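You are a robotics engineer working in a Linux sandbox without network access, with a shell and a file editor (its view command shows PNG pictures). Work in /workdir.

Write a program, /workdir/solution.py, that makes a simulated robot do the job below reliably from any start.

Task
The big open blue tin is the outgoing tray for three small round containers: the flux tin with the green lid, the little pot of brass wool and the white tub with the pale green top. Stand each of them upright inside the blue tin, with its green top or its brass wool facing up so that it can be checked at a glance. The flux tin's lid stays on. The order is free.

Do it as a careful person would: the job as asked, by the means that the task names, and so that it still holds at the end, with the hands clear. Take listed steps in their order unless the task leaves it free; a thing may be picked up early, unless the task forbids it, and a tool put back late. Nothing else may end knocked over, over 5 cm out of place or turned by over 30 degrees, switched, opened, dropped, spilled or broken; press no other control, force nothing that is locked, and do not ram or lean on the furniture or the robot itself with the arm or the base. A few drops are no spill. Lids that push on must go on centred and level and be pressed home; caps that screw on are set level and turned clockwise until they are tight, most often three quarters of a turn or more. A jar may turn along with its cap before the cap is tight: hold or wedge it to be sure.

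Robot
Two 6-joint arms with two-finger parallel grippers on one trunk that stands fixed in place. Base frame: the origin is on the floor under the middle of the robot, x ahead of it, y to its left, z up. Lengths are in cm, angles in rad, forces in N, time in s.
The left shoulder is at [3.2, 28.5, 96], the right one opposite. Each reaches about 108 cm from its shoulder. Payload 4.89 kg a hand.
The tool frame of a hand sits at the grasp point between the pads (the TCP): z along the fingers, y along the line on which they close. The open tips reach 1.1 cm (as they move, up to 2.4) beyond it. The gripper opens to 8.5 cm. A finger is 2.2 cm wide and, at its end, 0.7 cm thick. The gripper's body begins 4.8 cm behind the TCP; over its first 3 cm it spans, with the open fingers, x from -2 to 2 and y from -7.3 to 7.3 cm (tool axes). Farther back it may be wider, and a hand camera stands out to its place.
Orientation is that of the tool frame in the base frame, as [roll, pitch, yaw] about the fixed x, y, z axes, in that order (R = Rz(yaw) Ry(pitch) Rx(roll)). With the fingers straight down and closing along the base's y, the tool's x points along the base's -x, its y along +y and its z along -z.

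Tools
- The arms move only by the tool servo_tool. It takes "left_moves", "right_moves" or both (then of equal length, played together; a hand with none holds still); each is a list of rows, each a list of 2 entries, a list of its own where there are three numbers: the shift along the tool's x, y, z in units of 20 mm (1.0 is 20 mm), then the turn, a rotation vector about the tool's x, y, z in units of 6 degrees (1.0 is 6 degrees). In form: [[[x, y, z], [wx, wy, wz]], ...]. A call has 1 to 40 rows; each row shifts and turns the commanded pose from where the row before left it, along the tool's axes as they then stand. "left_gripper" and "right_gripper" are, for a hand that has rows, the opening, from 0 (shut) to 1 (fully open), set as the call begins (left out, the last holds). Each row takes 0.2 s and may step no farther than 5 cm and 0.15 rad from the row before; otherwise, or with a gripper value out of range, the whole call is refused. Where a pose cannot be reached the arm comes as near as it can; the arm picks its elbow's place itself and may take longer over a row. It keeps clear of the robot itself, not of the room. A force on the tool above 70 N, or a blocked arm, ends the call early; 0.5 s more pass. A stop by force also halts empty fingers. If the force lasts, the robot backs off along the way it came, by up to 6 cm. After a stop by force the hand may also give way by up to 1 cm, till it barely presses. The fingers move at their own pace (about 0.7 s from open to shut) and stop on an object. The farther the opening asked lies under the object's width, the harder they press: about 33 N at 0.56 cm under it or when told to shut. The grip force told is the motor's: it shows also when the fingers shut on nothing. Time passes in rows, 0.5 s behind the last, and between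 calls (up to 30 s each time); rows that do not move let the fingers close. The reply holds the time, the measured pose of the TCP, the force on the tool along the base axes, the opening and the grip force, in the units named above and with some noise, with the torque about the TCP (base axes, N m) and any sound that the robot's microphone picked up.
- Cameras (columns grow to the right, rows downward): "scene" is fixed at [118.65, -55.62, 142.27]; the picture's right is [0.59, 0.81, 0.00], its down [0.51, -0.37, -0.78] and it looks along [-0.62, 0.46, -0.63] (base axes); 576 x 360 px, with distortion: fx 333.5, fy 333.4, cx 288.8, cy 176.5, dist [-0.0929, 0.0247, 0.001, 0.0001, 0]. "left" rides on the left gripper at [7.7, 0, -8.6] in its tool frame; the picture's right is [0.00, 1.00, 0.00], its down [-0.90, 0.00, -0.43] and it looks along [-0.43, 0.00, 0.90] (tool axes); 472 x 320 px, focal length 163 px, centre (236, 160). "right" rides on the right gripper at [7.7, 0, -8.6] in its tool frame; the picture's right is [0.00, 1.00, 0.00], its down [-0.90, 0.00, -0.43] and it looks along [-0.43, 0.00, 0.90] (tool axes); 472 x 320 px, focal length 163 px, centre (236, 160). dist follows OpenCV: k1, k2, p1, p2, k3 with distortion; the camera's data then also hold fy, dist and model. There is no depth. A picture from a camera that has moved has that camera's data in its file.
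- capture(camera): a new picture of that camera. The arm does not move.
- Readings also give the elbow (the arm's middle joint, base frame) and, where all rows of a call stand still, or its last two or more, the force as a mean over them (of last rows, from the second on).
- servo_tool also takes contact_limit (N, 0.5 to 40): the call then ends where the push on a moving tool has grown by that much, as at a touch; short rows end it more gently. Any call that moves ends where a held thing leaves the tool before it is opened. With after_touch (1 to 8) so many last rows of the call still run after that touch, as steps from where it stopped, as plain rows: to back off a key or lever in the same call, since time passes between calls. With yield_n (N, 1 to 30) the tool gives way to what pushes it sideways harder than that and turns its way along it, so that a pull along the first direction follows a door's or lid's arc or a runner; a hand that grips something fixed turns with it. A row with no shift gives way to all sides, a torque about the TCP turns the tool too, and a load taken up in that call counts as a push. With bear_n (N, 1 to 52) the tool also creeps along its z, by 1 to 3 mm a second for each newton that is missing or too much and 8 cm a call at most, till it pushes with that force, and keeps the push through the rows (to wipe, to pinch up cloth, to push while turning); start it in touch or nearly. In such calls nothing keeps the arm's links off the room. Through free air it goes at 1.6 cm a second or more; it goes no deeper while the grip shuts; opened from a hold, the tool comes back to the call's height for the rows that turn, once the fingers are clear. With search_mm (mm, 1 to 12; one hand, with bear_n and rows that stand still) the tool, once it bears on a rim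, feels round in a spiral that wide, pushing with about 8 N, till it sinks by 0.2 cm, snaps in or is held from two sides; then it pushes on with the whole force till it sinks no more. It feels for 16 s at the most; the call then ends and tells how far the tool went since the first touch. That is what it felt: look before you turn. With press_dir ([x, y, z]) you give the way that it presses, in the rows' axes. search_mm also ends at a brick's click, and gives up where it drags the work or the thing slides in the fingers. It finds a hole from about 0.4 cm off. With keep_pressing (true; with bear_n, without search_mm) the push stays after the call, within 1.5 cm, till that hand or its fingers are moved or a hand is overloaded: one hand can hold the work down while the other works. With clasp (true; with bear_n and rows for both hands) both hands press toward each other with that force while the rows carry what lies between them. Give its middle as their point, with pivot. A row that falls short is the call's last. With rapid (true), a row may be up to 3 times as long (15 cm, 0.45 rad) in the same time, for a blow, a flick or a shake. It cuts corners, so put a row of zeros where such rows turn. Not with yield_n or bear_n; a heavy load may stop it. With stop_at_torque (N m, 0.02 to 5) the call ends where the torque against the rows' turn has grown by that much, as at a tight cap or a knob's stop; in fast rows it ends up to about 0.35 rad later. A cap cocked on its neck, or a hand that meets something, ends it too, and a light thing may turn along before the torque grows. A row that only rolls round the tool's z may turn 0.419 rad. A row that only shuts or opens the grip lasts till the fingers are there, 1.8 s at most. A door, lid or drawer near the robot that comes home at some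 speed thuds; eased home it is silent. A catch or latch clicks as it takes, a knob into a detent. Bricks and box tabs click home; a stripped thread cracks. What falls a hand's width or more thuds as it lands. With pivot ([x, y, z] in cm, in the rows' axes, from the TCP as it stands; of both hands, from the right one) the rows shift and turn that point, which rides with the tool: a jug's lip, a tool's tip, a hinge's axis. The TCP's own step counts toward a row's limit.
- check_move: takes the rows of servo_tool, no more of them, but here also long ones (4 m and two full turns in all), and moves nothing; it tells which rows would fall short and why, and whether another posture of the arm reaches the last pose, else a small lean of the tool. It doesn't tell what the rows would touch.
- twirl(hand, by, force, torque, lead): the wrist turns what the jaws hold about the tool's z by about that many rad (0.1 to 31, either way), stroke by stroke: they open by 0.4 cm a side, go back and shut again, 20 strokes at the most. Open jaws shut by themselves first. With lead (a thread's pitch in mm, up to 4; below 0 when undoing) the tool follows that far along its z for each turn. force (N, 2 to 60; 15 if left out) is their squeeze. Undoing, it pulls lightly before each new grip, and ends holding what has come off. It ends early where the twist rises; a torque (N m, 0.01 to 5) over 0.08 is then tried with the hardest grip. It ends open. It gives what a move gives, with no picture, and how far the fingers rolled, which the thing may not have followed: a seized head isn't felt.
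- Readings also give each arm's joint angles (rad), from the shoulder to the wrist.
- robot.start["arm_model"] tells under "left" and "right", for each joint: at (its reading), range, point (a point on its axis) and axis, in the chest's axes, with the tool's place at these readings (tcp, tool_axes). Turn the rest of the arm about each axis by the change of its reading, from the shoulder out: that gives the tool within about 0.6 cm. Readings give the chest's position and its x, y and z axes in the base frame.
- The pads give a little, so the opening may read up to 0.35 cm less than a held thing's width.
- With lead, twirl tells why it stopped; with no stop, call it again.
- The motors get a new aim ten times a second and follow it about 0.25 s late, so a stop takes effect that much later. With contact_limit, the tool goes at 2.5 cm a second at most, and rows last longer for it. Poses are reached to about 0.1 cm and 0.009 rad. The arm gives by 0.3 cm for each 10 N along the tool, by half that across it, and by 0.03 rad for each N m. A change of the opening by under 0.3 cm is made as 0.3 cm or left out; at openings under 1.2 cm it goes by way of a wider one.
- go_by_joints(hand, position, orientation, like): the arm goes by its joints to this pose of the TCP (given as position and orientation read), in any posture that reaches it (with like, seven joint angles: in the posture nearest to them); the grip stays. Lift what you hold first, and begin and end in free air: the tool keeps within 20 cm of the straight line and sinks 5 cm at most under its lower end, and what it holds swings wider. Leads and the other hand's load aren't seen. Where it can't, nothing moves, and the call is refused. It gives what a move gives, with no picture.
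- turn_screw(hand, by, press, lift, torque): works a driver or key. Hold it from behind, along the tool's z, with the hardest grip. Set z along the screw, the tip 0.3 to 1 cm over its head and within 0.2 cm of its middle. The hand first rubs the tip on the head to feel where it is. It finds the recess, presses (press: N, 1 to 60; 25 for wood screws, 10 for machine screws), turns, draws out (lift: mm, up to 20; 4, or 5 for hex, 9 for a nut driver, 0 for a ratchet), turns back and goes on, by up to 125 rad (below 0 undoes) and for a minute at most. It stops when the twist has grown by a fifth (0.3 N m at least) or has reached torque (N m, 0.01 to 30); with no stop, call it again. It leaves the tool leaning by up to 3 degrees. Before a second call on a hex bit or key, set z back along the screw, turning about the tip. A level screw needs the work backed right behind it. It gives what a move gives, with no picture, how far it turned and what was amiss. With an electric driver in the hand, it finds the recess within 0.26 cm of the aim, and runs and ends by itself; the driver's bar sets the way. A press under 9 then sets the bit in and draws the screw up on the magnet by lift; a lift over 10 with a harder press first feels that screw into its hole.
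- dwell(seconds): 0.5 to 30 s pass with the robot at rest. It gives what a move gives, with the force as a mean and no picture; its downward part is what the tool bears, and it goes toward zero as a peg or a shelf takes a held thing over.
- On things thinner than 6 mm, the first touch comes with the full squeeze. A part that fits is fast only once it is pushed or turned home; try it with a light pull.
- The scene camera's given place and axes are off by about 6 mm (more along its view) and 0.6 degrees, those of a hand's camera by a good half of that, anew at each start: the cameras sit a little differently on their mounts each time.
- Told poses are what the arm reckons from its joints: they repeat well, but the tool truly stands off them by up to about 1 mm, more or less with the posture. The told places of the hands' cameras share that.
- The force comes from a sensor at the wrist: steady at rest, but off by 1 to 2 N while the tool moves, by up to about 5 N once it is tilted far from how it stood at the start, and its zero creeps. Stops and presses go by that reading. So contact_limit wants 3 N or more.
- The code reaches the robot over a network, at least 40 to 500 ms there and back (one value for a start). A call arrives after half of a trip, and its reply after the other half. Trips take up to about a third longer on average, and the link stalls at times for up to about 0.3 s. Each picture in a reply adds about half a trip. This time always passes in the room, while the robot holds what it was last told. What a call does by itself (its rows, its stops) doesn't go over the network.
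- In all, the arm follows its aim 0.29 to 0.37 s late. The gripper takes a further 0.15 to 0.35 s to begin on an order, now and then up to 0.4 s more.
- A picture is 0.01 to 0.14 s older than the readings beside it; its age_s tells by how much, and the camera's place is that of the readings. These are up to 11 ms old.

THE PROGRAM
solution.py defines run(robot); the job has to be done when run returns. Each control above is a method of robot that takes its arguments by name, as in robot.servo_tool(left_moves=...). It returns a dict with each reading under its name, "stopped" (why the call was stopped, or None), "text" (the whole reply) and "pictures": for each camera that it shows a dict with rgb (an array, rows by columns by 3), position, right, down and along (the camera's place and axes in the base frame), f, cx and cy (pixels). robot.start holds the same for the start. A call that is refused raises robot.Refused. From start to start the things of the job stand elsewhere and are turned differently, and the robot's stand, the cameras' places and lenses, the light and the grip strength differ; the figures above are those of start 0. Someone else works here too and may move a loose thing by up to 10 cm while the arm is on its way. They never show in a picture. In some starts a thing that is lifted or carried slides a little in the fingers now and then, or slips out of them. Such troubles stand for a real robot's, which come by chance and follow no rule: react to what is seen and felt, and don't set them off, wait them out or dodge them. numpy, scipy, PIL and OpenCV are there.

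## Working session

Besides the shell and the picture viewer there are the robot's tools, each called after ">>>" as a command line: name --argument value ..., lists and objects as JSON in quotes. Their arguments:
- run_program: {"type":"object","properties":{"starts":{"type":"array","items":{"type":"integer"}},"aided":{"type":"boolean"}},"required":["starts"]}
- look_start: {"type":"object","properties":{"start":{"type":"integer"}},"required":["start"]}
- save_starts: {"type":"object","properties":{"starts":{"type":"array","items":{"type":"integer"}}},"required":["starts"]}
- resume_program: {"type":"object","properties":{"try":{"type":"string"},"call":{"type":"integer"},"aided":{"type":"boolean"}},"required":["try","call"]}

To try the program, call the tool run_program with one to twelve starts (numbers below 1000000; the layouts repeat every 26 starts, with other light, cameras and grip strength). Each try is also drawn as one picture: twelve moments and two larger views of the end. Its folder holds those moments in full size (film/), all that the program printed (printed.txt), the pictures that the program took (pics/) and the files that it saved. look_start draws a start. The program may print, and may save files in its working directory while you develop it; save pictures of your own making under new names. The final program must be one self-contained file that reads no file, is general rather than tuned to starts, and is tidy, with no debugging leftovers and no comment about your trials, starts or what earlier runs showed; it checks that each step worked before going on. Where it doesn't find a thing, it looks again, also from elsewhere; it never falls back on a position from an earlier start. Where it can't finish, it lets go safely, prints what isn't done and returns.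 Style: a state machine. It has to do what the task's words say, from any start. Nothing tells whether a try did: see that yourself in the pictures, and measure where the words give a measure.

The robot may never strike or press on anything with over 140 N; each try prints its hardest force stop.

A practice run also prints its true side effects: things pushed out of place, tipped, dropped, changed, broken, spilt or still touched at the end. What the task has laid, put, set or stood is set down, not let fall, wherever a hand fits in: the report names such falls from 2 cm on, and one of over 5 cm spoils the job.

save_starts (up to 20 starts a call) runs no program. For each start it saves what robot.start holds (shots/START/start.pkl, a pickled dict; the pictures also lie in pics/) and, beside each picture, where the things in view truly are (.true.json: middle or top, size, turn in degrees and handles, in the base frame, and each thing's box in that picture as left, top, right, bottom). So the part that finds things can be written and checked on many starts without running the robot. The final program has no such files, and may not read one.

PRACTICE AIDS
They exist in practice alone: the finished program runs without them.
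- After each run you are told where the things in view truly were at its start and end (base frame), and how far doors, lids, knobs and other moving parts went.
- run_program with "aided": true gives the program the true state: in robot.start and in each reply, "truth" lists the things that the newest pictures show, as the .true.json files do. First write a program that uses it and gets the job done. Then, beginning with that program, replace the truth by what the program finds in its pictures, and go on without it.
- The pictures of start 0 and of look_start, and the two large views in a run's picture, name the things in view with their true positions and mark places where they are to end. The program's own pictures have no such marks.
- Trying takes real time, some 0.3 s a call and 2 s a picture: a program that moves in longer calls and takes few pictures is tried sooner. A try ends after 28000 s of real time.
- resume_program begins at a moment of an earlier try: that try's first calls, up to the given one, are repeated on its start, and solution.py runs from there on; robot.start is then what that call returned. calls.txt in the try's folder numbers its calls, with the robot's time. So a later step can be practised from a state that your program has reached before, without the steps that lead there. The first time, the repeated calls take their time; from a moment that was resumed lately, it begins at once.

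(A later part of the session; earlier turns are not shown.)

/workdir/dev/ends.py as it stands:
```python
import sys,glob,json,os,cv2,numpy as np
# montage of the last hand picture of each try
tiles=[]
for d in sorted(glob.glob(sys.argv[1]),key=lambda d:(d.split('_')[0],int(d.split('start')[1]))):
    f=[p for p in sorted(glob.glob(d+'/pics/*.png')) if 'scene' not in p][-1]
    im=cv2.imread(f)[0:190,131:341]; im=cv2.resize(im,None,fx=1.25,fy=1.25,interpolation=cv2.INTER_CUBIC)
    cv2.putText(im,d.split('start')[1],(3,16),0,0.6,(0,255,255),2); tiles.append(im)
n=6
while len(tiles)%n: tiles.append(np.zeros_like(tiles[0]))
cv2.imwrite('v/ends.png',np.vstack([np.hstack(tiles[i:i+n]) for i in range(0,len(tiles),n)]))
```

View /workdir/v/ends.png

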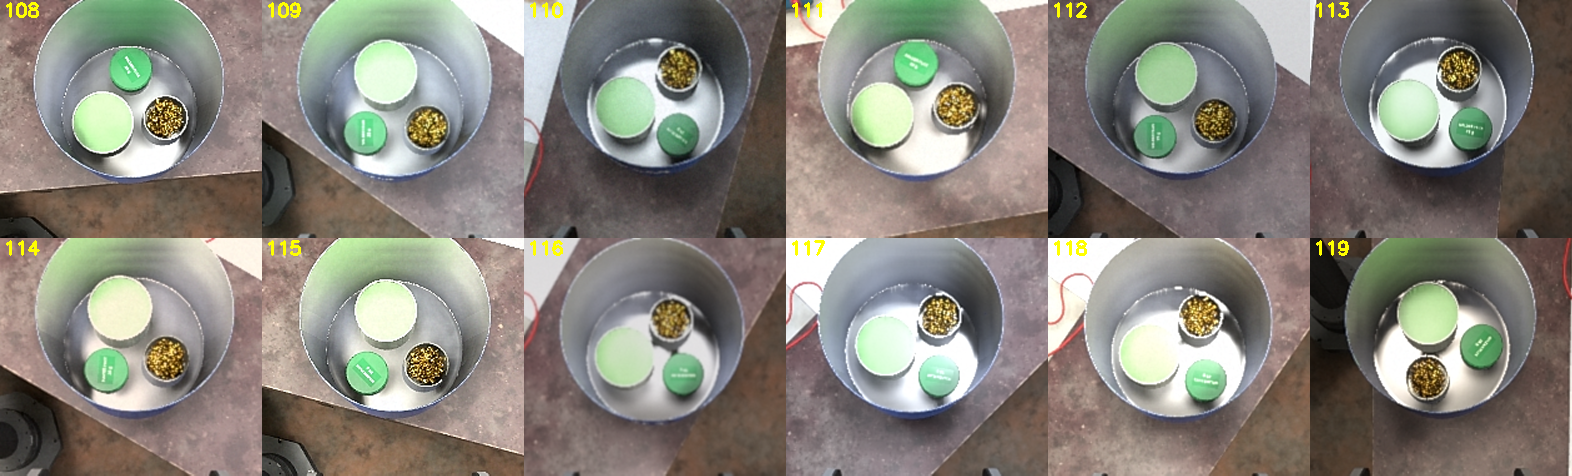

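>>> run_program --starts '[120,121,122,123,124,125,126,127,128,129,130,131]'

```text
start 120: the program ran to its end; ended at 158 s after 82 calls; force stops 0; side effects: none; picture: runs/020_start120/film.png
truly, at the start (base frame, cm): flux tin middle [86.3, -12.7, 76.9], turned -45.0 degrees; spares tin middle [60.9, -2.7, 80.2], turned 75.0 degrees; brass wool tip cleaner middle [48.9, 15.4, 77.2], turned -50.0 degrees; tub of degreasing paste middle [89.7, -27.6, 77.2], turned -24.0 degrees; voltmeter dial middle [69.7, 27.3, 79.3], turned to 0.0 degrees (shut 0.0, open 90.0); blue voltmeter middle [70.7, 28.3, 77.4], turned -45.0 degrees; black meter clip middle [68.2, 36.4, 76.6], turned -45.0 degrees; black meter lead middle [59.5, 28.9, 76.3]; red meter probe middle [75.9, 22.9, 76.6], turned -135.0 degrees; bulb cap middle [81.7, 45.6, 84.9], turned -45.0 degrees; bulb cap middle [86.2, 41.1, 84.9], turned -45.0 degrees; red meter lead middle [70.7, 14.6, 76.3]; six volt battery middle [51.9, 43.6, 81.3], turned -44.0 degrees; six volt battery middle [56.4, 47.5, 81.3], turned -40.0 degrees; six volt battery middle [47.4, 39.6, 81.3], turned -48.0 degrees; unfinished LED bulb middle [81.7, 45.6, 80.9], turned -45.0 degrees
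truly, at the end (base frame, cm): flux tin middle [64.1, 1.2, 77.3], turned -115.0 degrees; spares tin middle [60.9, -2.7, 80.2], turned 75.0 degrees; brass wool tip cleaner middle [63.9, -7.0, 77.6], turned 65.0 degrees; tub of degreasing paste middle [57.0, -2.1, 77.6], turned 41.0 degrees; six volt battery middle [47.4, 39.6, 81.3], turned -48.0 degrees; six volt battery middle [51.9, 43.6, 81.3], turned -44.0 degrees; six volt battery middle [56.4, 47.5, 81.3], turned -40.0 degrees; black meter lead middle [59.5, 28.9, 76.3]; black meter clip middle [68.2, 36.4, 76.6], turned -45.0 degrees; screw dish middle [70.0, 55.9, 78.1], turned -45.0 degrees; voltmeter dial middle [69.7, 27.3, 79.3], turned to 0.0 degrees (shut 0.0, open 90.0); blue voltmeter middle [70.7, 28.3, 77.4], turned -45.0 degrees
truly, parts that move: voltmeter dial turns from 0 (shut) to 90 (open) degrees: 0 at the start, 0 to 0 on the way, 0 at the end; brass wool slides from 0 (shut) to 11 (open) mm: -0 at the start, -0 to -0 on the way, -0 at the end; new power switch button slides from 0 (shut) to 3 (open) mm: -0 at the start, -0 to -0 on the way, -0 at the end; worn power switch button slides from 0 (shut) to 3 (open) mm: -0 at the start, -0 to -0 on the way, -0 at the end
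Done: stand the pot of brass wool in the blue tin.
Done: stand the white tub in the blue tin.
Done: stand the flux tin in the blue tin.

start 121: the program ran to its end; ended at 179 s after 91 calls; force stops 0; side effects: none; picture: runs/020_start121/film.png
truly, at the start (base frame, cm): flux tin middle [89.8, -16.2, 76.9], turned -45.0 degrees; spares tin middle [62.8, -0.4, 80.2], turned 140.0 degrees; brass wool tip cleaner middle [52.3, 12.2, 77.2], turned -129.0 degrees; tub of degreasing paste middle [96.3, -37.6, 77.2], turned -118.0 degrees; voltmeter dial middle [73.2, 23.8, 79.3], turned to 0.0 degrees (shut 0.0, open 90.0); blue voltmeter middle [74.2, 24.8, 77.4], turned -45.0 degrees; black meter clip middle [71.7, 32.9, 76.6], turned -45.0 degrees; red meter probe middle [79.4, 19.4, 76.6], turned -135.0 degrees; black meter lead middle [63.0, 25.3, 76.3]; bulb cap middle [85.2, 42.1, 84.9], turned -45.0 degrees; bulb cap middle [89.7, 37.6, 84.9], turned -45.0 degrees; red meter lead middle [74.2, 11.1, 76.3]; six volt battery middle [55.4, 40.0, 81.3], turned -44.0 degrees; six volt battery middle [59.9, 44.0, 81.3], turned -40.0 degrees; unfinished LED bulb middle [85.2, 42.1, 80.9], turned -45.0 degrees; unfinished LED bulb middle [89.7, 37.6, 80.9], turned -45.0 degrees
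truly, at the end (base frame, cm): spares tin middle [62.8, -0.4, 80.2], turned 140.0 degrees; brass wool tip cleaner middle [65.6, -4.6, 77.6], turned -93.0 degrees; tub of degreasing paste middle [63.7, 3.2, 77.6], turned -87.0 degrees; six volt battery middle [50.9, 36.1, 81.3], turned -48.0 degrees; six volt battery middle [55.4, 40.0, 81.3], turned -44.0 degrees; six volt battery middle [59.9, 44.0, 81.3], turned -40.0 degrees; black meter lead middle [63.0, 25.3, 76.3]; black meter clip middle [71.7, 32.9, 76.6], turned -45.0 degrees; screw dish middle [73.5, 52.4, 78.1], turned -45.0 degrees
truly, parts that move: voltmeter dial turns from 0 (shut) to 90 (open) degrees: 0 at the start, 0 to 0 on the way, 0 at the end; brass wool slides from 0 (shut) to 11 (open) mm: -0 at the start, -0 to -0 on the way, -0 at the end; new power switch button slides from 0 (shut) to 3 (open) mm: -0 at the start, -0 to -0 on the way, -0 at the end; torch slider slides from 0 (shut) to 7 (open) mm: 0 at the start, 0 to 0 on the way, 0 at the end; power strip switch turns from -12 (shut) to 12 (open) degrees: 12 at the start, 12 to 12 on the way, 12 at the end; worn power switch button slides from 0 (shut) to 3 (open) mm: -0 at the start, -0 to -0 on the way, -0 at the end
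Done: stand the pot of brass wool in the blue tin.
Done: stand the white tub in the blue tin.
Done: stand the flux tin in the blue tin.

start 122: the program ran to its end; ended at 172 s after 86 calls; force stops 0; side effects: none; picture: runs/020_start122/film.png
truly, at the start (base frame, cm): flux tin middle [89.8, -9.2, 76.9], turned -45.0 degrees; spares tin middle [61.2, 2.0, 80.2], turned 142.0 degrees; brass wool tip cleaner middle [47.4, 17.5, 77.2], turned 169.0 degrees; tub of degreasing paste middle [84.0, -18.8, 77.2], turned 34.0 degrees; six volt battery middle [50.9, 43.1, 81.3], turned -48.0 degrees; black meter lead middle [63.0, 32.4, 76.3]; six volt battery middle [55.4, 47.1, 81.3], turned -44.0 degrees; voltmeter dial middle [73.3, 30.8, 79.3], turned to 0.0 degrees (shut 0.0, open 90.0); six volt battery middle [60.0, 51.1, 81.3], turned -40.0 degrees; blue voltmeter middle [74.2, 31.8, 77.4], turned -45.0 degrees; brass wool middle [47.4, 17.5, 78.1], slid to -0.0 (shut 0.0, open 1.1); black meter clip middle [71.7, 39.9, 76.6], turned -45.0 degrees; red meter probe middle [79.4, 26.4, 76.6], turned -135.0 degrees; red meter lead middle [74.2, 18.1, 76.3]; bulb cap middle [85.2, 49.1, 84.9], turned -45.0 degrees; bulb cap middle [89.7, 44.6, 84.9], turned -45.0 degrees
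truly, at the end (base frame, cm): flux tin middle [56.3, 0.0, 77.3], turned -140.0 degrees; spares tin middle [61.2, 2.0, 80.2], turned 142.0 degrees; brass wool tip cleaner middle [64.3, -2.6, 77.6], turned -140.0 degrees; tub of degreasing paste middle [62.4, 5.6, 77.6], turned -20.0 degrees; six volt battery middle [50.9, 43.1, 81.3], turned -48.0 degrees; six volt battery middle [55.4, 47.1, 81.3], turned -44.0 degrees; six volt battery middle [60.0, 51.1, 81.3], turned -40.0 degrees; black meter lead middle [63.0, 32.4, 76.3]; black meter clip middle [71.7, 39.9, 76.6], turned -45.0 degrees; voltmeter dial middle [73.3, 30.8, 79.3], turned to 0.0 degrees (shut 0.0, open 90.0)
truly, parts that move: voltmeter dial turns from 0 (shut) to 90 (open) degrees: 0 at the start, 0 to 0 on the way, 0 at the end; brass wool slides from 0 (shut) to 11 (open) mm: -0 at the start, -0 to -0 on the way, -0 at the end; new power switch button slides from 0 (shut) to 3 (open) mm: -0 at the start, -0 to -0 on the way, -0 at the end
Done: stand the pot of brass wool in the blue tin.
Done: stand the white tub in the blue tin.
Done: stand the flux tin in the blue tin.

start 123: the program ran to its end; ended at 172 s after 87 calls; force stops 0; side effects: none; picture: runs/020_start123/film.png
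truly, at the start (base frame, cm): spares tin middle [65.2, 0.5, 80.2], turned 61.0 degrees; brass wool tip cleaner middle [47.2, 16.8, 77.2], turned -120.0 degrees; tub of degreasing paste middle [94.5, -20.0, 77.2], turned 31.0 degrees; brass wool middle [47.2, 16.8, 78.1], slid to -0.0 (shut 0.0, open 1.1); black meter lead middle [63.0, 32.4, 76.3]; voltmeter dial middle [73.2, 30.9, 79.3], turned to 0.0 degrees (shut 0.0, open 90.0); six volt battery middle [50.9, 43.2, 81.3], turned -48.0 degrees; red meter lead middle [74.2, 18.2, 76.3]; blue voltmeter middle [74.2, 31.8, 77.4], turned -45.0 degrees; six volt battery middle [55.4, 47.1, 81.3], turned -44.0 degrees; red meter probe middle [79.4, 26.4, 76.6], turned -135.0 degrees; black meter clip middle [71.7, 39.9, 76.6], turned -45.0 degrees; six volt battery middle [59.9, 51.1, 81.3], turned -40.0 degrees
truly, at the end (base frame, cm): flux tin middle [68.6, 4.8, 77.3], turned -100.0 degrees; spares tin middle [65.2, 0.5, 80.2], turned 61.0 degrees; brass wool tip cleaner middle [68.1, -3.5, 77.6], turned 6.0 degrees; tub of degreasing paste middle [61.3, 1.4, 77.6], turned 106.0 degrees; six volt battery middle [50.9, 43.2, 81.3], turned -48.0 degrees; six volt battery middle [55.4, 47.1, 81.3], turned -44.0 degrees; six volt battery middle [59.9, 51.1, 81.3], turned -40.0 degrees; black meter lead middle [63.0, 32.4, 76.3]; black meter clip middle [71.7, 39.9, 76.6], turned -45.0 degrees; voltmeter dial middle [73.2, 30.9, 79.3], turned to 0.0 degrees (shut 0.0, open 90.0)
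truly, parts that move: brass wool slides from 0 (shut) to 11 (open) mm: -0 at the start, -0 to -0 on the way, -0 at the end; voltmeter dial turns from 0 (shut) to 90 (open) degrees: 0 at the start, 0 to 0 on the way, 0 at the end; new power switch button slides from 0 (shut) to 3 (open) mm: -0 at the start, -0 to -0 on the way, -0 at the end; worn power switch button slides from 0 (shut) to 3 (open) mm: -0 at the start, -0 to -0 on the way, -0 at the end
Done: stand the pot of brass wool in the blue tin.
Done: stand the white tub in the blue tin.
Done: stand the flux tin in the blue tin.

start 124: the program ran to its end; ended at 175 s after 80 calls; force stops 0; side effects: none; picture: runs/020_start124/film.png
truly, at the start (base frame, cm): flux tin middle [93.3, -12.7, 76.9], turned -45.0 degrees; spares tin middle [66.5, -4.9, 80.2], turned 57.0 degrees; brass wool tip cleaner middle [51.8, 7.3, 77.2], turned -175.0 degrees; tub of degreasing paste middle [89.0, -33.0, 77.2], turned 29.0 degrees; brass wool middle [51.8, 7.3, 78.1], slid to -0.0 (shut 0.0, open 1.1); voltmeter dial middle [76.8, 27.3, 79.3], turned to 0.0 degrees (shut 0.0, open 90.0); black meter lead middle [66.6, 28.8, 76.3]; red meter lead middle [77.7, 14.6, 76.3]; six volt battery middle [54.4, 39.6, 81.3], turned -48.0 degrees; blue voltmeter middle [77.8, 28.3, 77.4], turned -45.0 degrees; red meter probe middle [83.0, 22.9, 76.6], turned -135.0 degrees; six volt battery middle [59.0, 43.6, 81.3], turned -44.0 degrees; black meter clip middle [75.3, 36.4, 76.6], turned -45.0 degrees; six volt battery middle [63.5, 47.5, 81.3], turned -40.0 degrees; bulb cap middle [88.7, 45.6, 84.9], turned -45.0 degrees
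truly, at the end (base frame, cm): flux tin middle [62.3, -7.3, 77.3], turned 80.0 degrees; spares tin middle [66.5, -4.9, 80.2], turned 57.0 degrees; brass wool tip cleaner middle [70.1, -8.6, 77.6], turned -100.0 degrees; tub of degreasing paste middle [66.5, -1.0, 77.6], turned 4.0 degrees; six volt battery middle [54.4, 39.6, 81.3], turned -48.0 degrees; six volt battery middle [59.0, 43.6, 81.3], turned -44.0 degrees; six volt battery middle [63.5, 47.5, 81.3], turned -40.0 degrees; black meter lead middle [66.6, 28.8, 76.3]
truly, parts that move: brass wool slides from 0 (shut) to 11 (open) mm: -0 at the start, -0 to -0 on the way, -0 at the end; voltmeter dial turns from 0 (shut) to 90 (open) degrees: 0 at the start, 0 to 0 on the way, 0 at the end; new power switch button slides from 0 (shut) to 3 (open) mm: -0 at the start, -0 to -0 on the way, -0 at the end; torch slider slides from 0 (shut) to 7 (open) mm: 0 at the start, 0 to 0 on the way, 0 at the end
Done: stand the pot of brass wool in the blue tin.
Done: stand the white tub in the blue tin.
Done: stand the flux tin in the blue tin.

start 125: the program ran to its end; ended at 211 s after 120 calls; force stops 0; side effects: none; picture: runs/020_start125/film.png
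truly, at the start (base frame, cm): flux tin middle [93.3, -5.7, 76.9], turned -45.0 degrees; spares tin middle [69.4, 6.5, 80.2], turned 59.0 degrees; brass wool tip cleaner middle [49.3, 27.1, 77.2], turned 156.0 degrees; tub of degreasing paste middle [80.7, -8.7, 77.2], turned 116.0 degrees; brass wool middle [49.3, 27.1, 78.1], slid to -0.0 (shut 0.0, open 1.1); six volt battery middle [54.4, 46.7, 81.3], turned -48.0 degrees; six volt battery middle [59.0, 50.6, 81.3], turned -44.0 degrees; black meter lead middle [66.6, 35.9, 76.3]; voltmeter dial middle [76.8, 34.4, 79.3], turned to 0.0 degrees (shut 0.0, open 90.0); six volt battery middle [63.5, 54.6, 81.3], turned -40.0 degrees; blue voltmeter middle [77.8, 35.4, 77.4], turned -45.0 degrees; black meter clip middle [75.3, 43.5, 76.6], turned -45.0 degrees; red meter lead middle [77.7, 21.7, 76.3]; red meter probe middle [83.0, 29.9, 76.6], turned -135.0 degrees; bulb cap middle [88.7, 52.7, 84.9], turned -45.0 degrees
truly, at the end (base frame, cm): spares tin middle [69.4, 6.5, 80.2], turned 59.0 degrees; brass wool tip cleaner middle [72.4, 2.3, 77.6], turned -79.0 degrees; tub of degreasing paste middle [69.9, 10.5, 77.6], turned 90.0 degrees; six volt battery middle [54.4, 46.7, 81.3], turned -48.0 degrees; six volt battery middle [59.0, 50.6, 81.3], turned -44.0 degrees; six volt battery middle [63.5, 54.6, 81.3], turned -40.0 degrees; black meter lead middle [66.6, 35.9, 76.3]
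truly, parts that move: brass wool slides from 0 (shut) to 11 (open) mm: -0 at the start, -0 to -0 on the way, -0 at the end; voltmeter dial turns from 0 (shut) to 90 (open) degrees: 0 at the start, 0 to 0 on the way, 0 at the end; new power switch button slides from 0 (shut) to 3 (open) mm: -0 at the start, -0 to -0 on the way, -0 at the end
The white tub slipped out of the fingers.
The flux tin slipped out of the fingers.
Done: stand the pot of brass wool in the blue tin.
Done: stand the white tub in the blue tin.
Done: stand the flux tin in the blue tin.

start 126: the program ran to its end; ended at 197 s after 105 calls; force stops 0; side effects: none; picture: runs/020_start126/film.png
truly, at the start (base frame, cm): flux tin middle [86.3, -12.7, 76.9], turned -45.0 degrees; spares tin middle [59.8, 2.8, 80.2], turned -61.0 degrees; brass wool tip cleaner middle [46.8, 17.0, 77.2], turned 176.0 degrees; tub of degreasing paste middle [89.6, -36.6, 77.2], turned 179.0 degrees; voltmeter dial middle [69.7, 27.3, 79.3], turned to 0.0 degrees (shut 0.0, open 90.0); red meter lead middle [70.7, 14.6, 76.3]; red meter probe middle [75.9, 22.9, 76.6], turned -135.0 degrees; blue voltmeter middle [70.7, 28.3, 77.4], turned -45.0 degrees; black meter lead middle [59.5, 28.8, 76.3]; brass wool middle [46.8, 17.0, 78.1], slid to -0.0 (shut 0.0, open 1.1); black meter clip middle [68.2, 36.4, 76.6], turned -45.0 degrees; bulb cap middle [86.2, 41.1, 84.9], turned -45.0 degrees; bulb cap middle [81.7, 45.6, 84.9], turned -45.0 degrees; six volt battery middle [47.4, 39.6, 81.3], turned -48.0 degrees; flux tin lid middle [86.3, -12.7, 77.6], turned -45.0 degrees; six volt battery middle [51.9, 43.6, 81.3], turned -44.0 degrees
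truly, at the end (base frame, cm): flux tin middle [54.5, 0.3, 77.3], turned 70.0 degrees; spares tin middle [59.8, 2.8, 80.2], turned -61.0 degrees; brass wool tip cleaner middle [62.4, -1.0, 77.6], turned -140.0 degrees; tub of degreasing paste middle [59.7, 6.8, 77.6], turned 153.0 degrees; six volt battery middle [47.4, 39.6, 81.3], turned -48.0 degrees; six volt battery middle [51.9, 43.6, 81.3], turned -44.0 degrees; six volt battery middle [56.4, 47.5, 81.3], turned -40.0 degrees; black meter lead middle [59.5, 28.8, 76.3]; black meter clip middle [68.2, 36.4, 76.6], turned -45.0 degrees; screw dish middle [70.0, 55.9, 78.1], turned -45.0 degrees; voltmeter dial middle [69.7, 27.3, 79.3], turned to 0.0 degrees (shut 0.0, open 90.0); blue voltmeter middle [70.7, 28.3, 77.4], turned -45.0 degrees
truly, parts that move: voltmeter dial turns from 0 (shut) to 90 (open) degrees: 0 at the start, 0 to 0 on the way, 0 at the end; brass wool slides from 0 (shut) to 11 (open) mm: -0 at the start, -0 to -0 on the way, -0 at the end; new power switch button slides from 0 (shut) to 3 (open) mm: -0 at the start, -0 to -0 on the way, -0 at the end; torch slider slides from 0 (shut) to 7 (open) mm: 0 at the start, 0 to 0 on the way, 0 at the end
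The pot of brass wool slipped out of the fingers.
Done: stand the pot of brass wool in the blue tin.
Done: stand the white tub in the blue tin.
Done: stand the flux tin in the blue tin.

start 127: the program ran to its end; ended at 173 s after 90 calls; force stops 0; side effects: none; picture: runs/020_start127/film.png
truly, at the start (base frame, cm): flux tin middle [89.8, -16.3, 76.9], turned -45.0 degrees; spares tin middle [72.3, -6.4, 80.2], turned 136.0 degrees; brass wool tip cleaner middle [54.4, 8.2, 77.2], turned 37.0 degrees; tub of degreasing paste middle [84.1, -25.8, 77.2], turned -112.0 degrees; brass wool middle [54.4, 8.2, 78.1], slid to -0.0 (shut 0.0, open 1.1); flux tin lid middle [89.8, -16.3, 77.6], turned -45.0 degrees; six volt battery middle [50.9, 36.1, 81.3], turned -48.0 degrees; black meter lead middle [63.0, 25.3, 76.3]; voltmeter dial middle [73.3, 23.8, 79.3], turned to 0.0 degrees (shut 0.0, open 90.0); six volt battery middle [55.4, 40.0, 81.3], turned -44.0 degrees; blue voltmeter middle [74.2, 24.7, 77.4], turned -45.0 degrees; red meter lead middle [74.2, 11.1, 76.3]; six volt battery middle [60.0, 44.0, 81.3], turned -40.0 degrees; black meter clip middle [71.7, 32.8, 76.6], turned -45.0 degrees; red meter probe middle [79.4, 19.3, 76.6], turned -135.0 degrees
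truly, at the end (base frame, cm): flux tin middle [68.0, -10.3, 77.3], turned 70.0 degrees; spares tin middle [72.3, -6.4, 80.2], turned 136.0 degrees; brass wool tip cleaner middle [75.6, -9.5, 77.6], turned 152.0 degrees; tub of degreasing paste middle [71.7, -2.7, 77.6], turned -147.0 degrees; six volt battery middle [50.9, 36.1, 81.3], turned -48.0 degrees; six volt battery middle [55.4, 40.0, 81.3], turned -44.0 degrees; six volt battery middle [60.0, 44.0, 81.3], turned -40.0 degrees; black meter lead middle [63.0, 25.3, 76.3]; black meter clip middle [71.7, 32.8, 76.6], turned -45.0 degrees
truly, parts that move: brass wool slides from 0 (shut) to 11 (open) mm: -0 at the start, -0 to -0 on the way, -0 at the end; voltmeter dial turns from 0 (shut) to 90 (open) degrees: 0 at the start, 0 to 0 on the way, 0 at the end; new power switch button slides from 0 (shut) to 3 (open) mm: -0 at the start, -0 to -0 on the way, -0 at the end
Done: stand the pot of brass wool in the blue tin.
Done: stand the white tub in the blue tin.
Done: stand the flux tin in the blue tin.

start 128: the program ran to its end; ended at 168 s after 84 calls; force stops 0; side effects: none; picture: runs/020_start128/film.png
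truly, at the start (base frame, cm): flux tin middle [93.3, -12.7, 76.9], turned -45.0 degrees; spares tin middle [73.1, -2.0, 80.2], turned 38.0 degrees; brass wool tip cleaner middle [55.6, 4.3, 77.2], turned 20.0 degrees; tub of degreasing paste middle [94.4, -34.4, 77.2], turned -11.0 degrees; voltmeter dial middle [76.8, 27.3, 79.3], turned to 0.0 degrees (shut 0.0, open 90.0); black meter lead middle [66.6, 28.9, 76.3]; six volt battery middle [54.4, 39.6, 81.3], turned -48.0 degrees; blue voltmeter middle [77.8, 28.3, 77.4], turned -45.0 degrees; six volt battery middle [59.0, 43.6, 81.3], turned -44.0 degrees; black meter clip middle [75.3, 36.4, 76.6], turned -45.0 degrees; six volt battery middle [63.5, 47.5, 81.3], turned -40.0 degrees; red meter lead middle [77.7, 14.6, 76.3]; red meter probe middle [83.0, 22.9, 76.6], turned -135.0 degrees; brass wool middle [55.6, 4.3, 78.1], slid to -0.0 (shut 0.0, open 1.1); bulb cap middle [88.7, 45.6, 84.9], turned -45.0 degrees; bulb cap middle [93.3, 41.1, 84.9], turned -45.0 degrees
truly, at the end (base frame, cm): flux tin middle [69.4, -6.2, 77.3], turned 90.0 degrees; spares tin middle [73.1, -2.0, 80.2], turned 38.0 degrees; brass wool tip cleaner middle [77.3, -4.7, 77.6], turned 80.0 degrees; tub of degreasing paste middle [71.9, 2.0, 77.6], turned 4.0 degrees; six volt battery middle [54.4, 39.6, 81.3], turned -48.0 degrees; six volt battery middle [59.0, 43.6, 81.3], turned -44.0 degrees; six volt battery middle [63.5, 47.5, 81.3], turned -40.0 degrees; black meter lead middle [66.6, 28.9, 76.3]
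truly, parts that move: voltmeter dial turns from 0 (shut) to 90 (open) degrees: 0 at the start, 0 to 0 on the way, 0 at the end; brass wool slides from 0 (shut) to 11 (open) mm: -0 at the start, -0 to -0 on the way, -0 at the end; new power switch button slides from 0 (shut) to 3 (open) mm: -0 at the start, -0 to -0 on the way, -0 at the end; soldering iron switch turns from -12 (shut) to 12 (open) degrees: -12 at the start, -12 to -12 on the way, -12 at the end; power strip switch turns from -12 (shut) to 12 (open) degrees: 12 at the start, 12 to 12 on the way, 12 at the end
Done: stand the pot of brass wool in the blue tin.
Done: stand the white tub in the blue tin.
Done: stand the flux tin in the blue tin.

start 129: the program ran to its end; ended at 180 s after 84 calls; force stops 0; side effects: none; picture: runs/020_start129/film.png
truly, at the start (base frame, cm): flux tin middle [89.8, -9.2, 76.9], turned -45.0 degrees; spares tin middle [72.0, -1.1, 80.2], turned 136.0 degrees; brass wool tip cleaner middle [54.5, 13.2, 77.2], turned -23.0 degrees; tub of degreasing paste middle [92.4, -36.9, 77.2], turned -86.0 degrees; brass wool middle [54.5, 13.2, 78.1], slid to -0.0 (shut 0.0, open 1.1); voltmeter dial middle [73.2, 30.9, 79.3], turned to 0.0 degrees (shut 0.0, open 90.0); black meter lead middle [63.0, 32.4, 76.3]; red meter lead middle [74.2, 18.2, 76.3]; six volt battery middle [50.9, 43.2, 81.3], turned -48.0 degrees; blue voltmeter middle [74.2, 31.8, 77.4], turned -45.0 degrees; flux tin lid middle [89.8, -9.2, 77.6], turned -45.0 degrees; red meter probe middle [79.4, 26.4, 76.6], turned -135.0 degrees; six volt battery middle [55.4, 47.1, 81.3], turned -44.0 degrees; black meter clip middle [71.7, 39.9, 76.6], turned -45.0 degrees; six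 volt battery middle [59.9, 51.1, 81.3], turned -40.0 degrees
truly, at the end (base frame, cm): flux tin middle [66.9, -2.3, 77.3], turned 70.0 degrees; spares tin middle [72.0, -1.1, 80.2], turned 136.0 degrees; brass wool tip cleaner middle [74.2, -5.9, 77.6], turned 47.0 degrees; tub of degreasing paste middle [73.2, 2.5, 77.6], turned 89.0 degrees; six volt battery middle [50.9, 43.2, 81.3], turned -48.0 degrees; six volt battery middle [55.4, 47.1, 81.3], turned -44.0 degrees; six volt battery middle [59.9, 51.1, 81.3], turned -40.0 degrees; black meter lead middle [63.0, 32.4, 76.3]; black meter clip middle [71.7, 39.9, 76.6], turned -45.0 degrees; voltmeter dial middle [73.2, 30.9, 79.3], turned to 0.0 degrees (shut 0.0, open 90.0)
truly, parts that move: brass wool slides from 0 (shut) to 11 (open) mm: -0 at the start, -0 to -0 on the way, -0 at the end; voltmeter dial turns from 0 (shut) to 90 (open) degrees: 0 at the start, 0 to 0 on the way, 0 at the end; new power switch button slides from 0 (shut) to 3 (open) mm: -0 at the start, -0 to -0 on the way, -0 at the end; torch slider slides from 0 (shut) to 7 (open) mm: 0 at the start, 0 to 0 on the way, 0 at the end; soldering iron switch turns from -12 (shut) to 12 (open) degrees: -12 at the start, -12 to -12 on the way, -12 at the end; worn power switch button slides from 0 (shut) to 3 (open) mm: -0 at the start, -0 to -0 on the way, -0 at the end; power strip switch turns from -12 (shut) to 12 (open) degrees: 12 at the start, 12 to 12 on the way, 12 at the end
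Done: stand the pot of brass wool in the blue tin.
Done: stand the white tub in the blue tin.
Done: stand the flux tin in the blue tin.

start 130: the program ran to its end; ended at 218 s after 103 calls; force stops 0; side effects: none; picture: runs/020_start130/film.png
truly, at the start (base frame, cm): flux tin middle [86.3, -12.7, 76.9], turned -45.0 degrees; spares tin middle [60.8, -2.5, 80.2], turned -147.0 degrees; brass wool tip cleaner middle [37.0, 12.9, 77.2], turned -103.0 degrees; tub of degreasing paste middle [91.9, -22.1, 77.2], turned 3.0 degrees; black meter lead middle [59.5, 28.8, 76.3]; brass wool middle [37.0, 12.9, 78.1], slid to -0.0 (shut 0.0, open 1.1); voltmeter dial middle [69.7, 27.3, 79.3], turned to 0.0 degrees (shut 0.0, open 90.0); six volt battery middle [47.4, 39.6, 81.3], turned -48.0 degrees; red meter lead middle [70.7, 14.6, 76.3]; blue voltmeter middle [70.7, 28.3, 77.4], turned -45.0 degrees; six volt battery middle [51.9, 43.6, 81.3], turned -44.0 degrees; red meter probe middle [75.9, 22.9, 76.6], turned -135.0 degrees; black meter clip middle [68.2, 36.4, 76.6], turned -45.0 degrees; six volt battery middle [56.4, 47.5, 81.3], turned -40.0 degrees; bulb cap middle [81.7, 45.6, 84.9], turned -45.0 degrees; bulb cap middle [86.2, 41.1, 84.9], turned -45.0 degrees
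truly, at the end (base frame, cm): flux tin middle [63.4, 1.8, 77.3], turned -111.0 degrees; spares tin middle [60.8, -2.5, 80.2], turned -147.0 degrees; brass wool tip cleaner middle [64.2, -6.1, 77.6], turned 40.0 degrees; tub of degreasing paste middle [56.3, -1.9, 77.6], turned 114.0 degrees; six volt battery middle [47.4, 39.6, 81.3], turned -48.0 degrees; six volt battery middle [51.9, 43.6, 81.3], turned -44.0 degrees; six volt battery middle [56.4, 47.5, 81.3], turned -40.0 degrees; black meter lead middle [59.5, 28.8, 76.3]; black meter clip middle [68.2, 36.4, 76.6], turned -45.0 degrees; screw dish middle [70.0, 55.9, 78.1], turned -45.0 degrees; voltmeter dial middle [69.7, 27.3, 79.3], turned to 0.0 degrees (shut 0.0, open 90.0); blue voltmeter middle [70.7, 28.3, 77.4], turned -45.0 degrees
truly, parts that move: brass wool slides from 0 (shut) to 11 (open) mm: -0 at the start, -0 to -0 on the way, -0 at the end; voltmeter dial turns from 0 (shut) to 90 (open) degrees: 0 at the start, 0 to 0 on the way, 0 at the end; new power switch button slides from 0 (shut) to 3 (open) mm: -0 at the start, -0 to -0 on the way, -0 at the end; worn power switch button slides from 0 (shut) to 3 (open) mm: -0 at the start, -0 to -0 on the way, -0 at the end; torch slider slides from 0 (shut) to 7 (open) mm: 0 at the start, 0 to 0 on the way, 0 at the end
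The white tub slipped out of the fingers.
Done: stand the pot of brass wool in the blue tin.
Done: stand the white tub in the blue tin.
Done: stand the flux tin in the blue tin.

start 131: the program ran to its end; ended at 260 s after 133 calls; force stops 0; side effects: none; picture: runs/020_start131/film.png
truly, at the start (base frame, cm): flux tin middle [89.8, -16.2, 76.9], turned -45.0 degrees; spares tin middle [63.1, -7.5, 80.2], turned 38.0 degrees; brass wool tip cleaner middle [39.5, 8.0, 77.2], turned -132.0 degrees; tub of degreasing paste middle [84.8, -31.7, 77.2], turned 58.0 degrees; brass wool middle [39.5, 8.0, 78.1], slid to -0.0 (shut 0.0, open 1.1); black meter lead middle [63.0, 25.3, 76.3]; six volt battery middle [50.9, 36.1, 81.3], turned -48.0 degrees; voltmeter dial middle [73.2, 23.8, 79.3], turned to 0.0 degrees (shut 0.0, open 90.0); six volt battery middle [55.4, 40.0, 81.3], turned -44.0 degrees; red meter lead middle [74.2, 11.1, 76.3]; blue voltmeter middle [74.2, 24.8, 77.4], turned -45.0 degrees; red meter probe middle [79.4, 19.4, 76.6], turned -135.0 degrees; black meter clip middle [71.7, 32.9, 76.6], turned -45.0 degrees; six volt battery middle [59.9, 44.0, 81.3], turned -40.0 degrees
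truly, at the end (base frame, cm): flux tin middle [59.0, -10.5, 77.3], turned 75.0 degrees; spares tin middle [63.1, -7.5, 80.2], turned 38.0 degrees; brass wool tip cleaner middle [66.8, -11.1, 77.6], turned -75.0 degrees; tub of degreasing paste middle [62.8, -3.4, 77.6], turned 14.0 degrees; six volt battery middle [50.9, 36.1, 81.3], turned -48.0 degrees; six volt battery middle [55.4, 40.0, 81.3], turned -44.0 degrees; six volt battery middle [59.9, 44.0, 81.3], turned -40.0 degrees; black meter lead middle [63.0, 25.3, 76.3]; black meter clip middle [71.7, 32.9, 76.6], turned -45.0 degrees; screw dish middle [73.5, 52.4, 78.1], turned -45.0 degrees
truly, parts that move: brass wool slides from 0 (shut) to 11 (open) mm: -0 at the start, -0 to -0 on the way, -0 at the end; voltmeter dial turns from 0 (shut) to 90 (open) degrees: 0 at the start, 0 to 0 on the way, 0 at the end; new power switch button slides from 0 (shut) to 3 (open) mm: -0 at the start, -0 to -0 on the way, -0 at the end; torch slider slides from 0 (shut) to 7 (open) mm: 0 at the start, 0 to 0 on the way, 0 at the end; soldering iron switch turns from -12 (shut) to 12 (open) degrees: -12 at the start, -12 to -12 on the way, -12 at the end
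The pot of brass wool slipped out of the fingers.
The white tub slipped out of the fingers.
Done: stand the pot of brass wool in the blue tin.
Done: stand the white tub in the blue tin.
Done: stand the flux tin in the blue tin.
```

>>> run_program --starts '[132,133]'

```text
start 132: the program ran to its end; ended at 208 s after 94 calls; force stops 0; side effects: none; picture: runs/021_start132/film.png
truly, at the start (base frame, cm): spares tin middle [69.4, 0.9, 80.2], turned 61.0 degrees; brass wool tip cleaner middle [49.6, 25.7, 77.2], turned -54.0 degrees; tub of degreasing paste middle [81.7, -14.0, 77.2], turned 62.0 degrees; brass wool middle [49.6, 25.7, 78.1], slid to -0.0 (shut 0.0, open 1.1); six volt battery middle [54.4, 46.7, 81.3], turned -48.0 degrees; black meter lead middle [66.6, 35.9, 76.3]; voltmeter dial middle [76.8, 34.4, 79.3], turned to 0.0 degrees (shut 0.0, open 90.0); six volt battery middle [59.0, 50.6, 81.3], turned -44.0 degrees; red meter lead middle [77.7, 21.7, 76.3]; blue voltmeter middle [77.8, 35.4, 77.4], turned -45.0 degrees; flux tin lid middle [93.3, -5.7, 77.6], turned -45.0 degrees; red meter probe middle [83.0, 29.9, 76.6], turned -135.0 degrees; six volt battery middle [63.5, 54.6, 81.3], turned -40.0 degrees; black meter clip middle [75.3, 43.5, 76.6], turned -45.0 degrees
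truly, at the end (base frame, cm): flux tin middle [64.1, -1.3, 77.3], turned -160.0 degrees; spares tin middle [69.4, 0.9, 80.2], turned 61.0 degrees; brass wool tip cleaner middle [72.4, -3.4, 77.6], turned 70.0 degrees; tub of degreasing paste middle [70.2, 4.5, 77.6], turned 16.0 degrees; six volt battery middle [54.4, 46.7, 81.3], turned -48.0 degrees; six volt battery middle [59.0, 50.6, 81.3], turned -44.0 degrees; six volt battery middle [63.5, 54.6, 81.3], turned -40.0 degrees; black meter lead middle [66.6, 35.9, 76.3]
truly, parts that move: brass wool slides from 0 (shut) to 11 (open) mm: -0 at the start, -0 to -0 on the way, -0 at the end; voltmeter dial turns from 0 (shut) to 90 (open) degrees: 0 at the start, 0 to 0 on the way, 0 at the end; new power switch button slides from 0 (shut) to 3 (open) mm: -0 at the start, -0 to -0 on the way, -0 at the end
Done: stand the pot of brass wool in the blue tin.
Done: stand the white tub in the blue tin.
Done: stand the flux tin in the blue tin.

start 133: the program ran to its end; ended at 170 s after 81 calls; force stops 0; side effects: none; picture: runs/021_start133/film.png
truly, at the start (base frame, cm): flux tin middle [93.3, -12.7, 76.9], turned -45.0 degrees; spares tin middle [69.5, -2.0, 80.2], turned -138.0 degrees; brass wool tip cleaner middle [53.9, 21.2, 77.2], turned 1.0 degrees; tub of degreasing paste middle [99.5, -22.2, 77.2], turned -113.0 degrees; brass wool middle [53.9, 21.2, 78.1], slid to -0.0 (shut 0.0, open 1.1); six volt battery middle [54.4, 39.6, 81.3], turned -48.0 degrees; six volt battery middle [59.0, 43.6, 81.3], turned -44.0 degrees; black meter lead middle [66.6, 28.9, 76.3]; six volt battery middle [63.5, 47.5, 81.3], turned -40.0 degrees; voltmeter dial middle [76.8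, 27.3, 79.3], turned to 0.0 degrees (shut 0.0, open 90.0); blue voltmeter middle [77.8, 28.3, 77.4], turned -45.0 degrees; black meter clip middle [75.3, 36.4, 76.6], turned -45.0 degrees; red meter lead middle [77.7, 14.6, 76.3]; red meter probe middle [83.0, 22.9, 76.6], turned -135.0 degrees; bulb cap middle [88.7, 45.6, 84.9], turned -45.0 degrees; bulb cap middle [93.3, 41.1, 84.9], turned -45.0 degrees
truly, at the end (base frame, cm): flux tin middle [64.4, -3.1, 77.3], turned 75.0 degrees; spares tin middle [69.5, -2.0, 80.2], turned -138.0 degrees; brass wool tip cleaner middle [71.4, -6.4, 77.6], turned 115.0 degrees; tub of degreasing paste middle [70.3, 2.0, 77.6], turned -102.0 degrees; six volt battery middle [54.4, 39.6, 81.3], turned -48.0 degrees; six volt battery middle [59.0, 43.6, 81.3], turned -44.0 degrees; six volt battery middle [63.5, 47.5, 81.3], turned -40.0 degrees; black meter lead middle [66.6, 28.9, 76.3]
truly, parts that move: brass wool slides from 0 (shut) to 11 (open) mm: -0 at the start, -0 to -0 on the way, -0 at the end; voltmeter dial turns from 0 (shut) to 90 (open) degrees: 0 at the start, 0 to 0 on the way, 0 at the end; new power switch button slides from 0 (shut) to 3 (open) mm: -0 at the start, -0 to -0 on the way, -0 at the end; worn power switch button slides from 0 (shut) to 3 (open) mm: -0 at the start, -0 to -0 on the way, -0 at the end
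Done: stand the pot of brass wool in the blue tin.
Done: stand the white tub in the blue tin.
Done: stand the flux tin in the blue tin.
```

```bash
cd /workdir && python3 dev/ends.py 'runs/02[01]_*' && cmp solution.py runs/021_start133/solution.py && cmp solution.py runs/019_start108/solution.py && echo same && grep -c slipped runs/019_*/printed.txt runs/02[01]_*/printed.txt | grep -v ':0'; grep -l -i "NOT done\|refused\|nowhere" runs/019_*/printed.txt runs/02[01]_*/printed.txt; grep -n "truth\|open(\|pickle\|import os" solution.py
```

```text
same
runs/019_start114/printed.txt:2
runs/019_start115/printed.txt:4
runs/020_start125/printed.txt:2
runs/020_start126/printed.txt:1
runs/020_start130/printed.txt:1
runs/020_start131/printed.txt:2
```

View /workdir/v/ends.png

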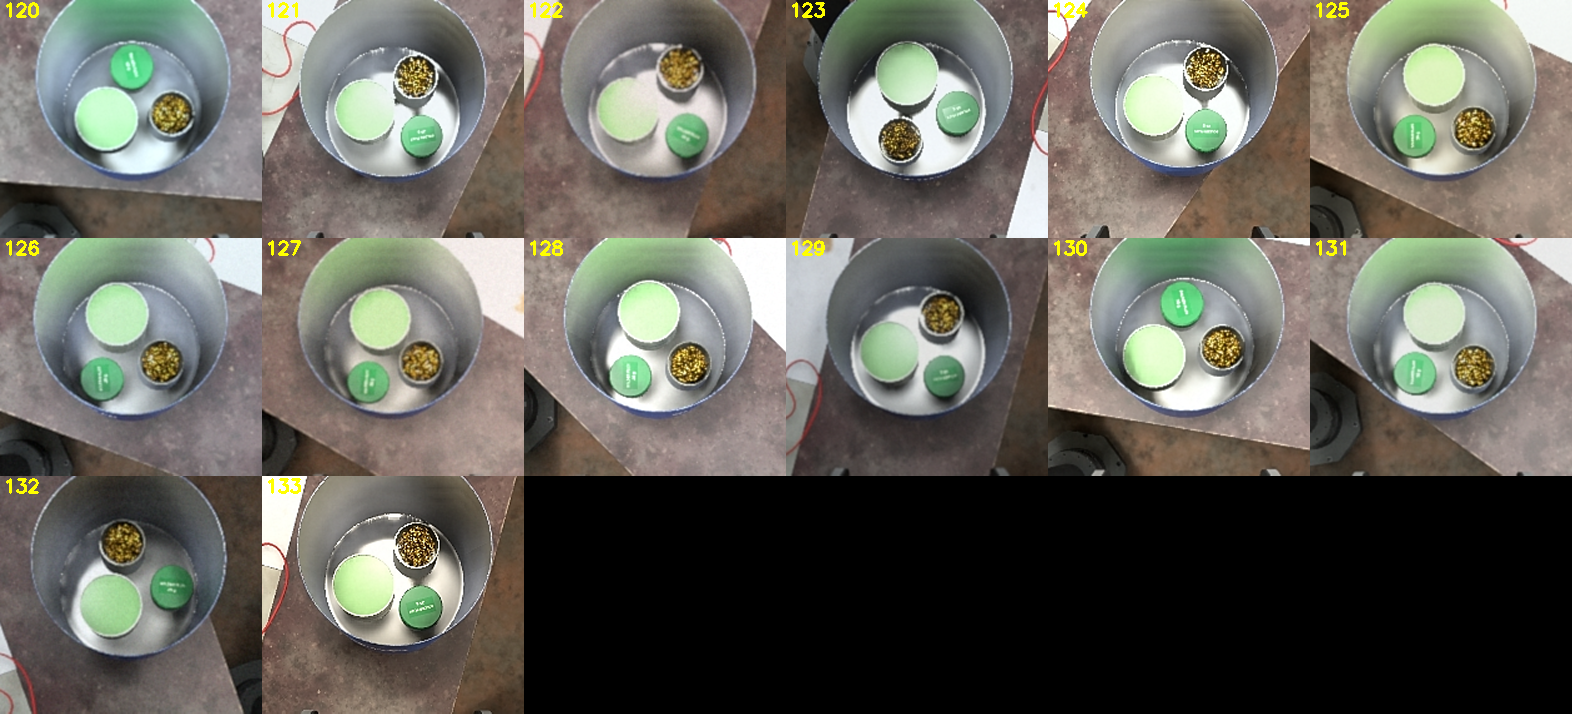

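View /workdir/runs/019_start115/film.png

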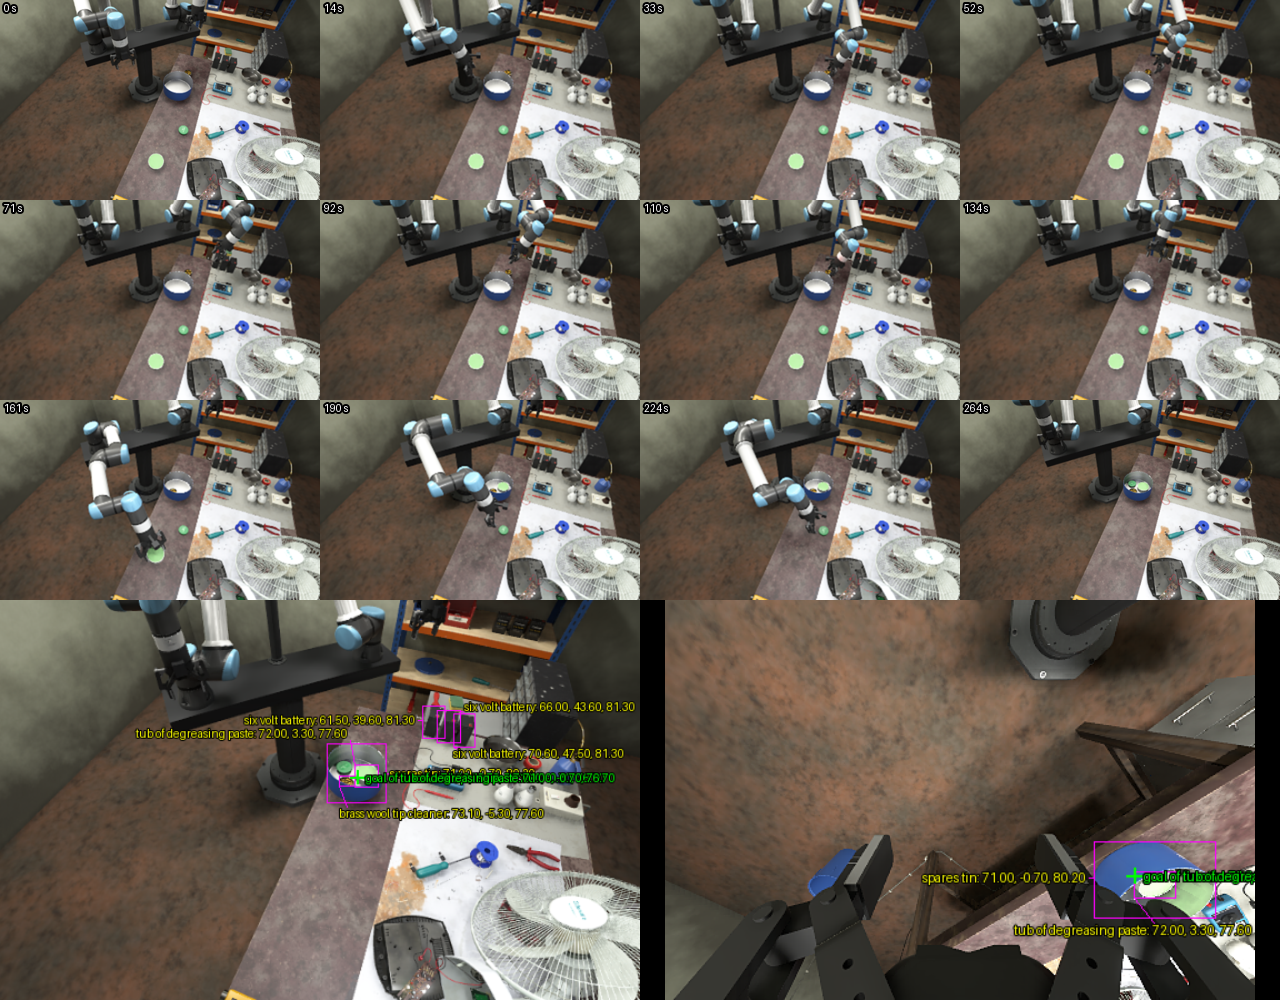

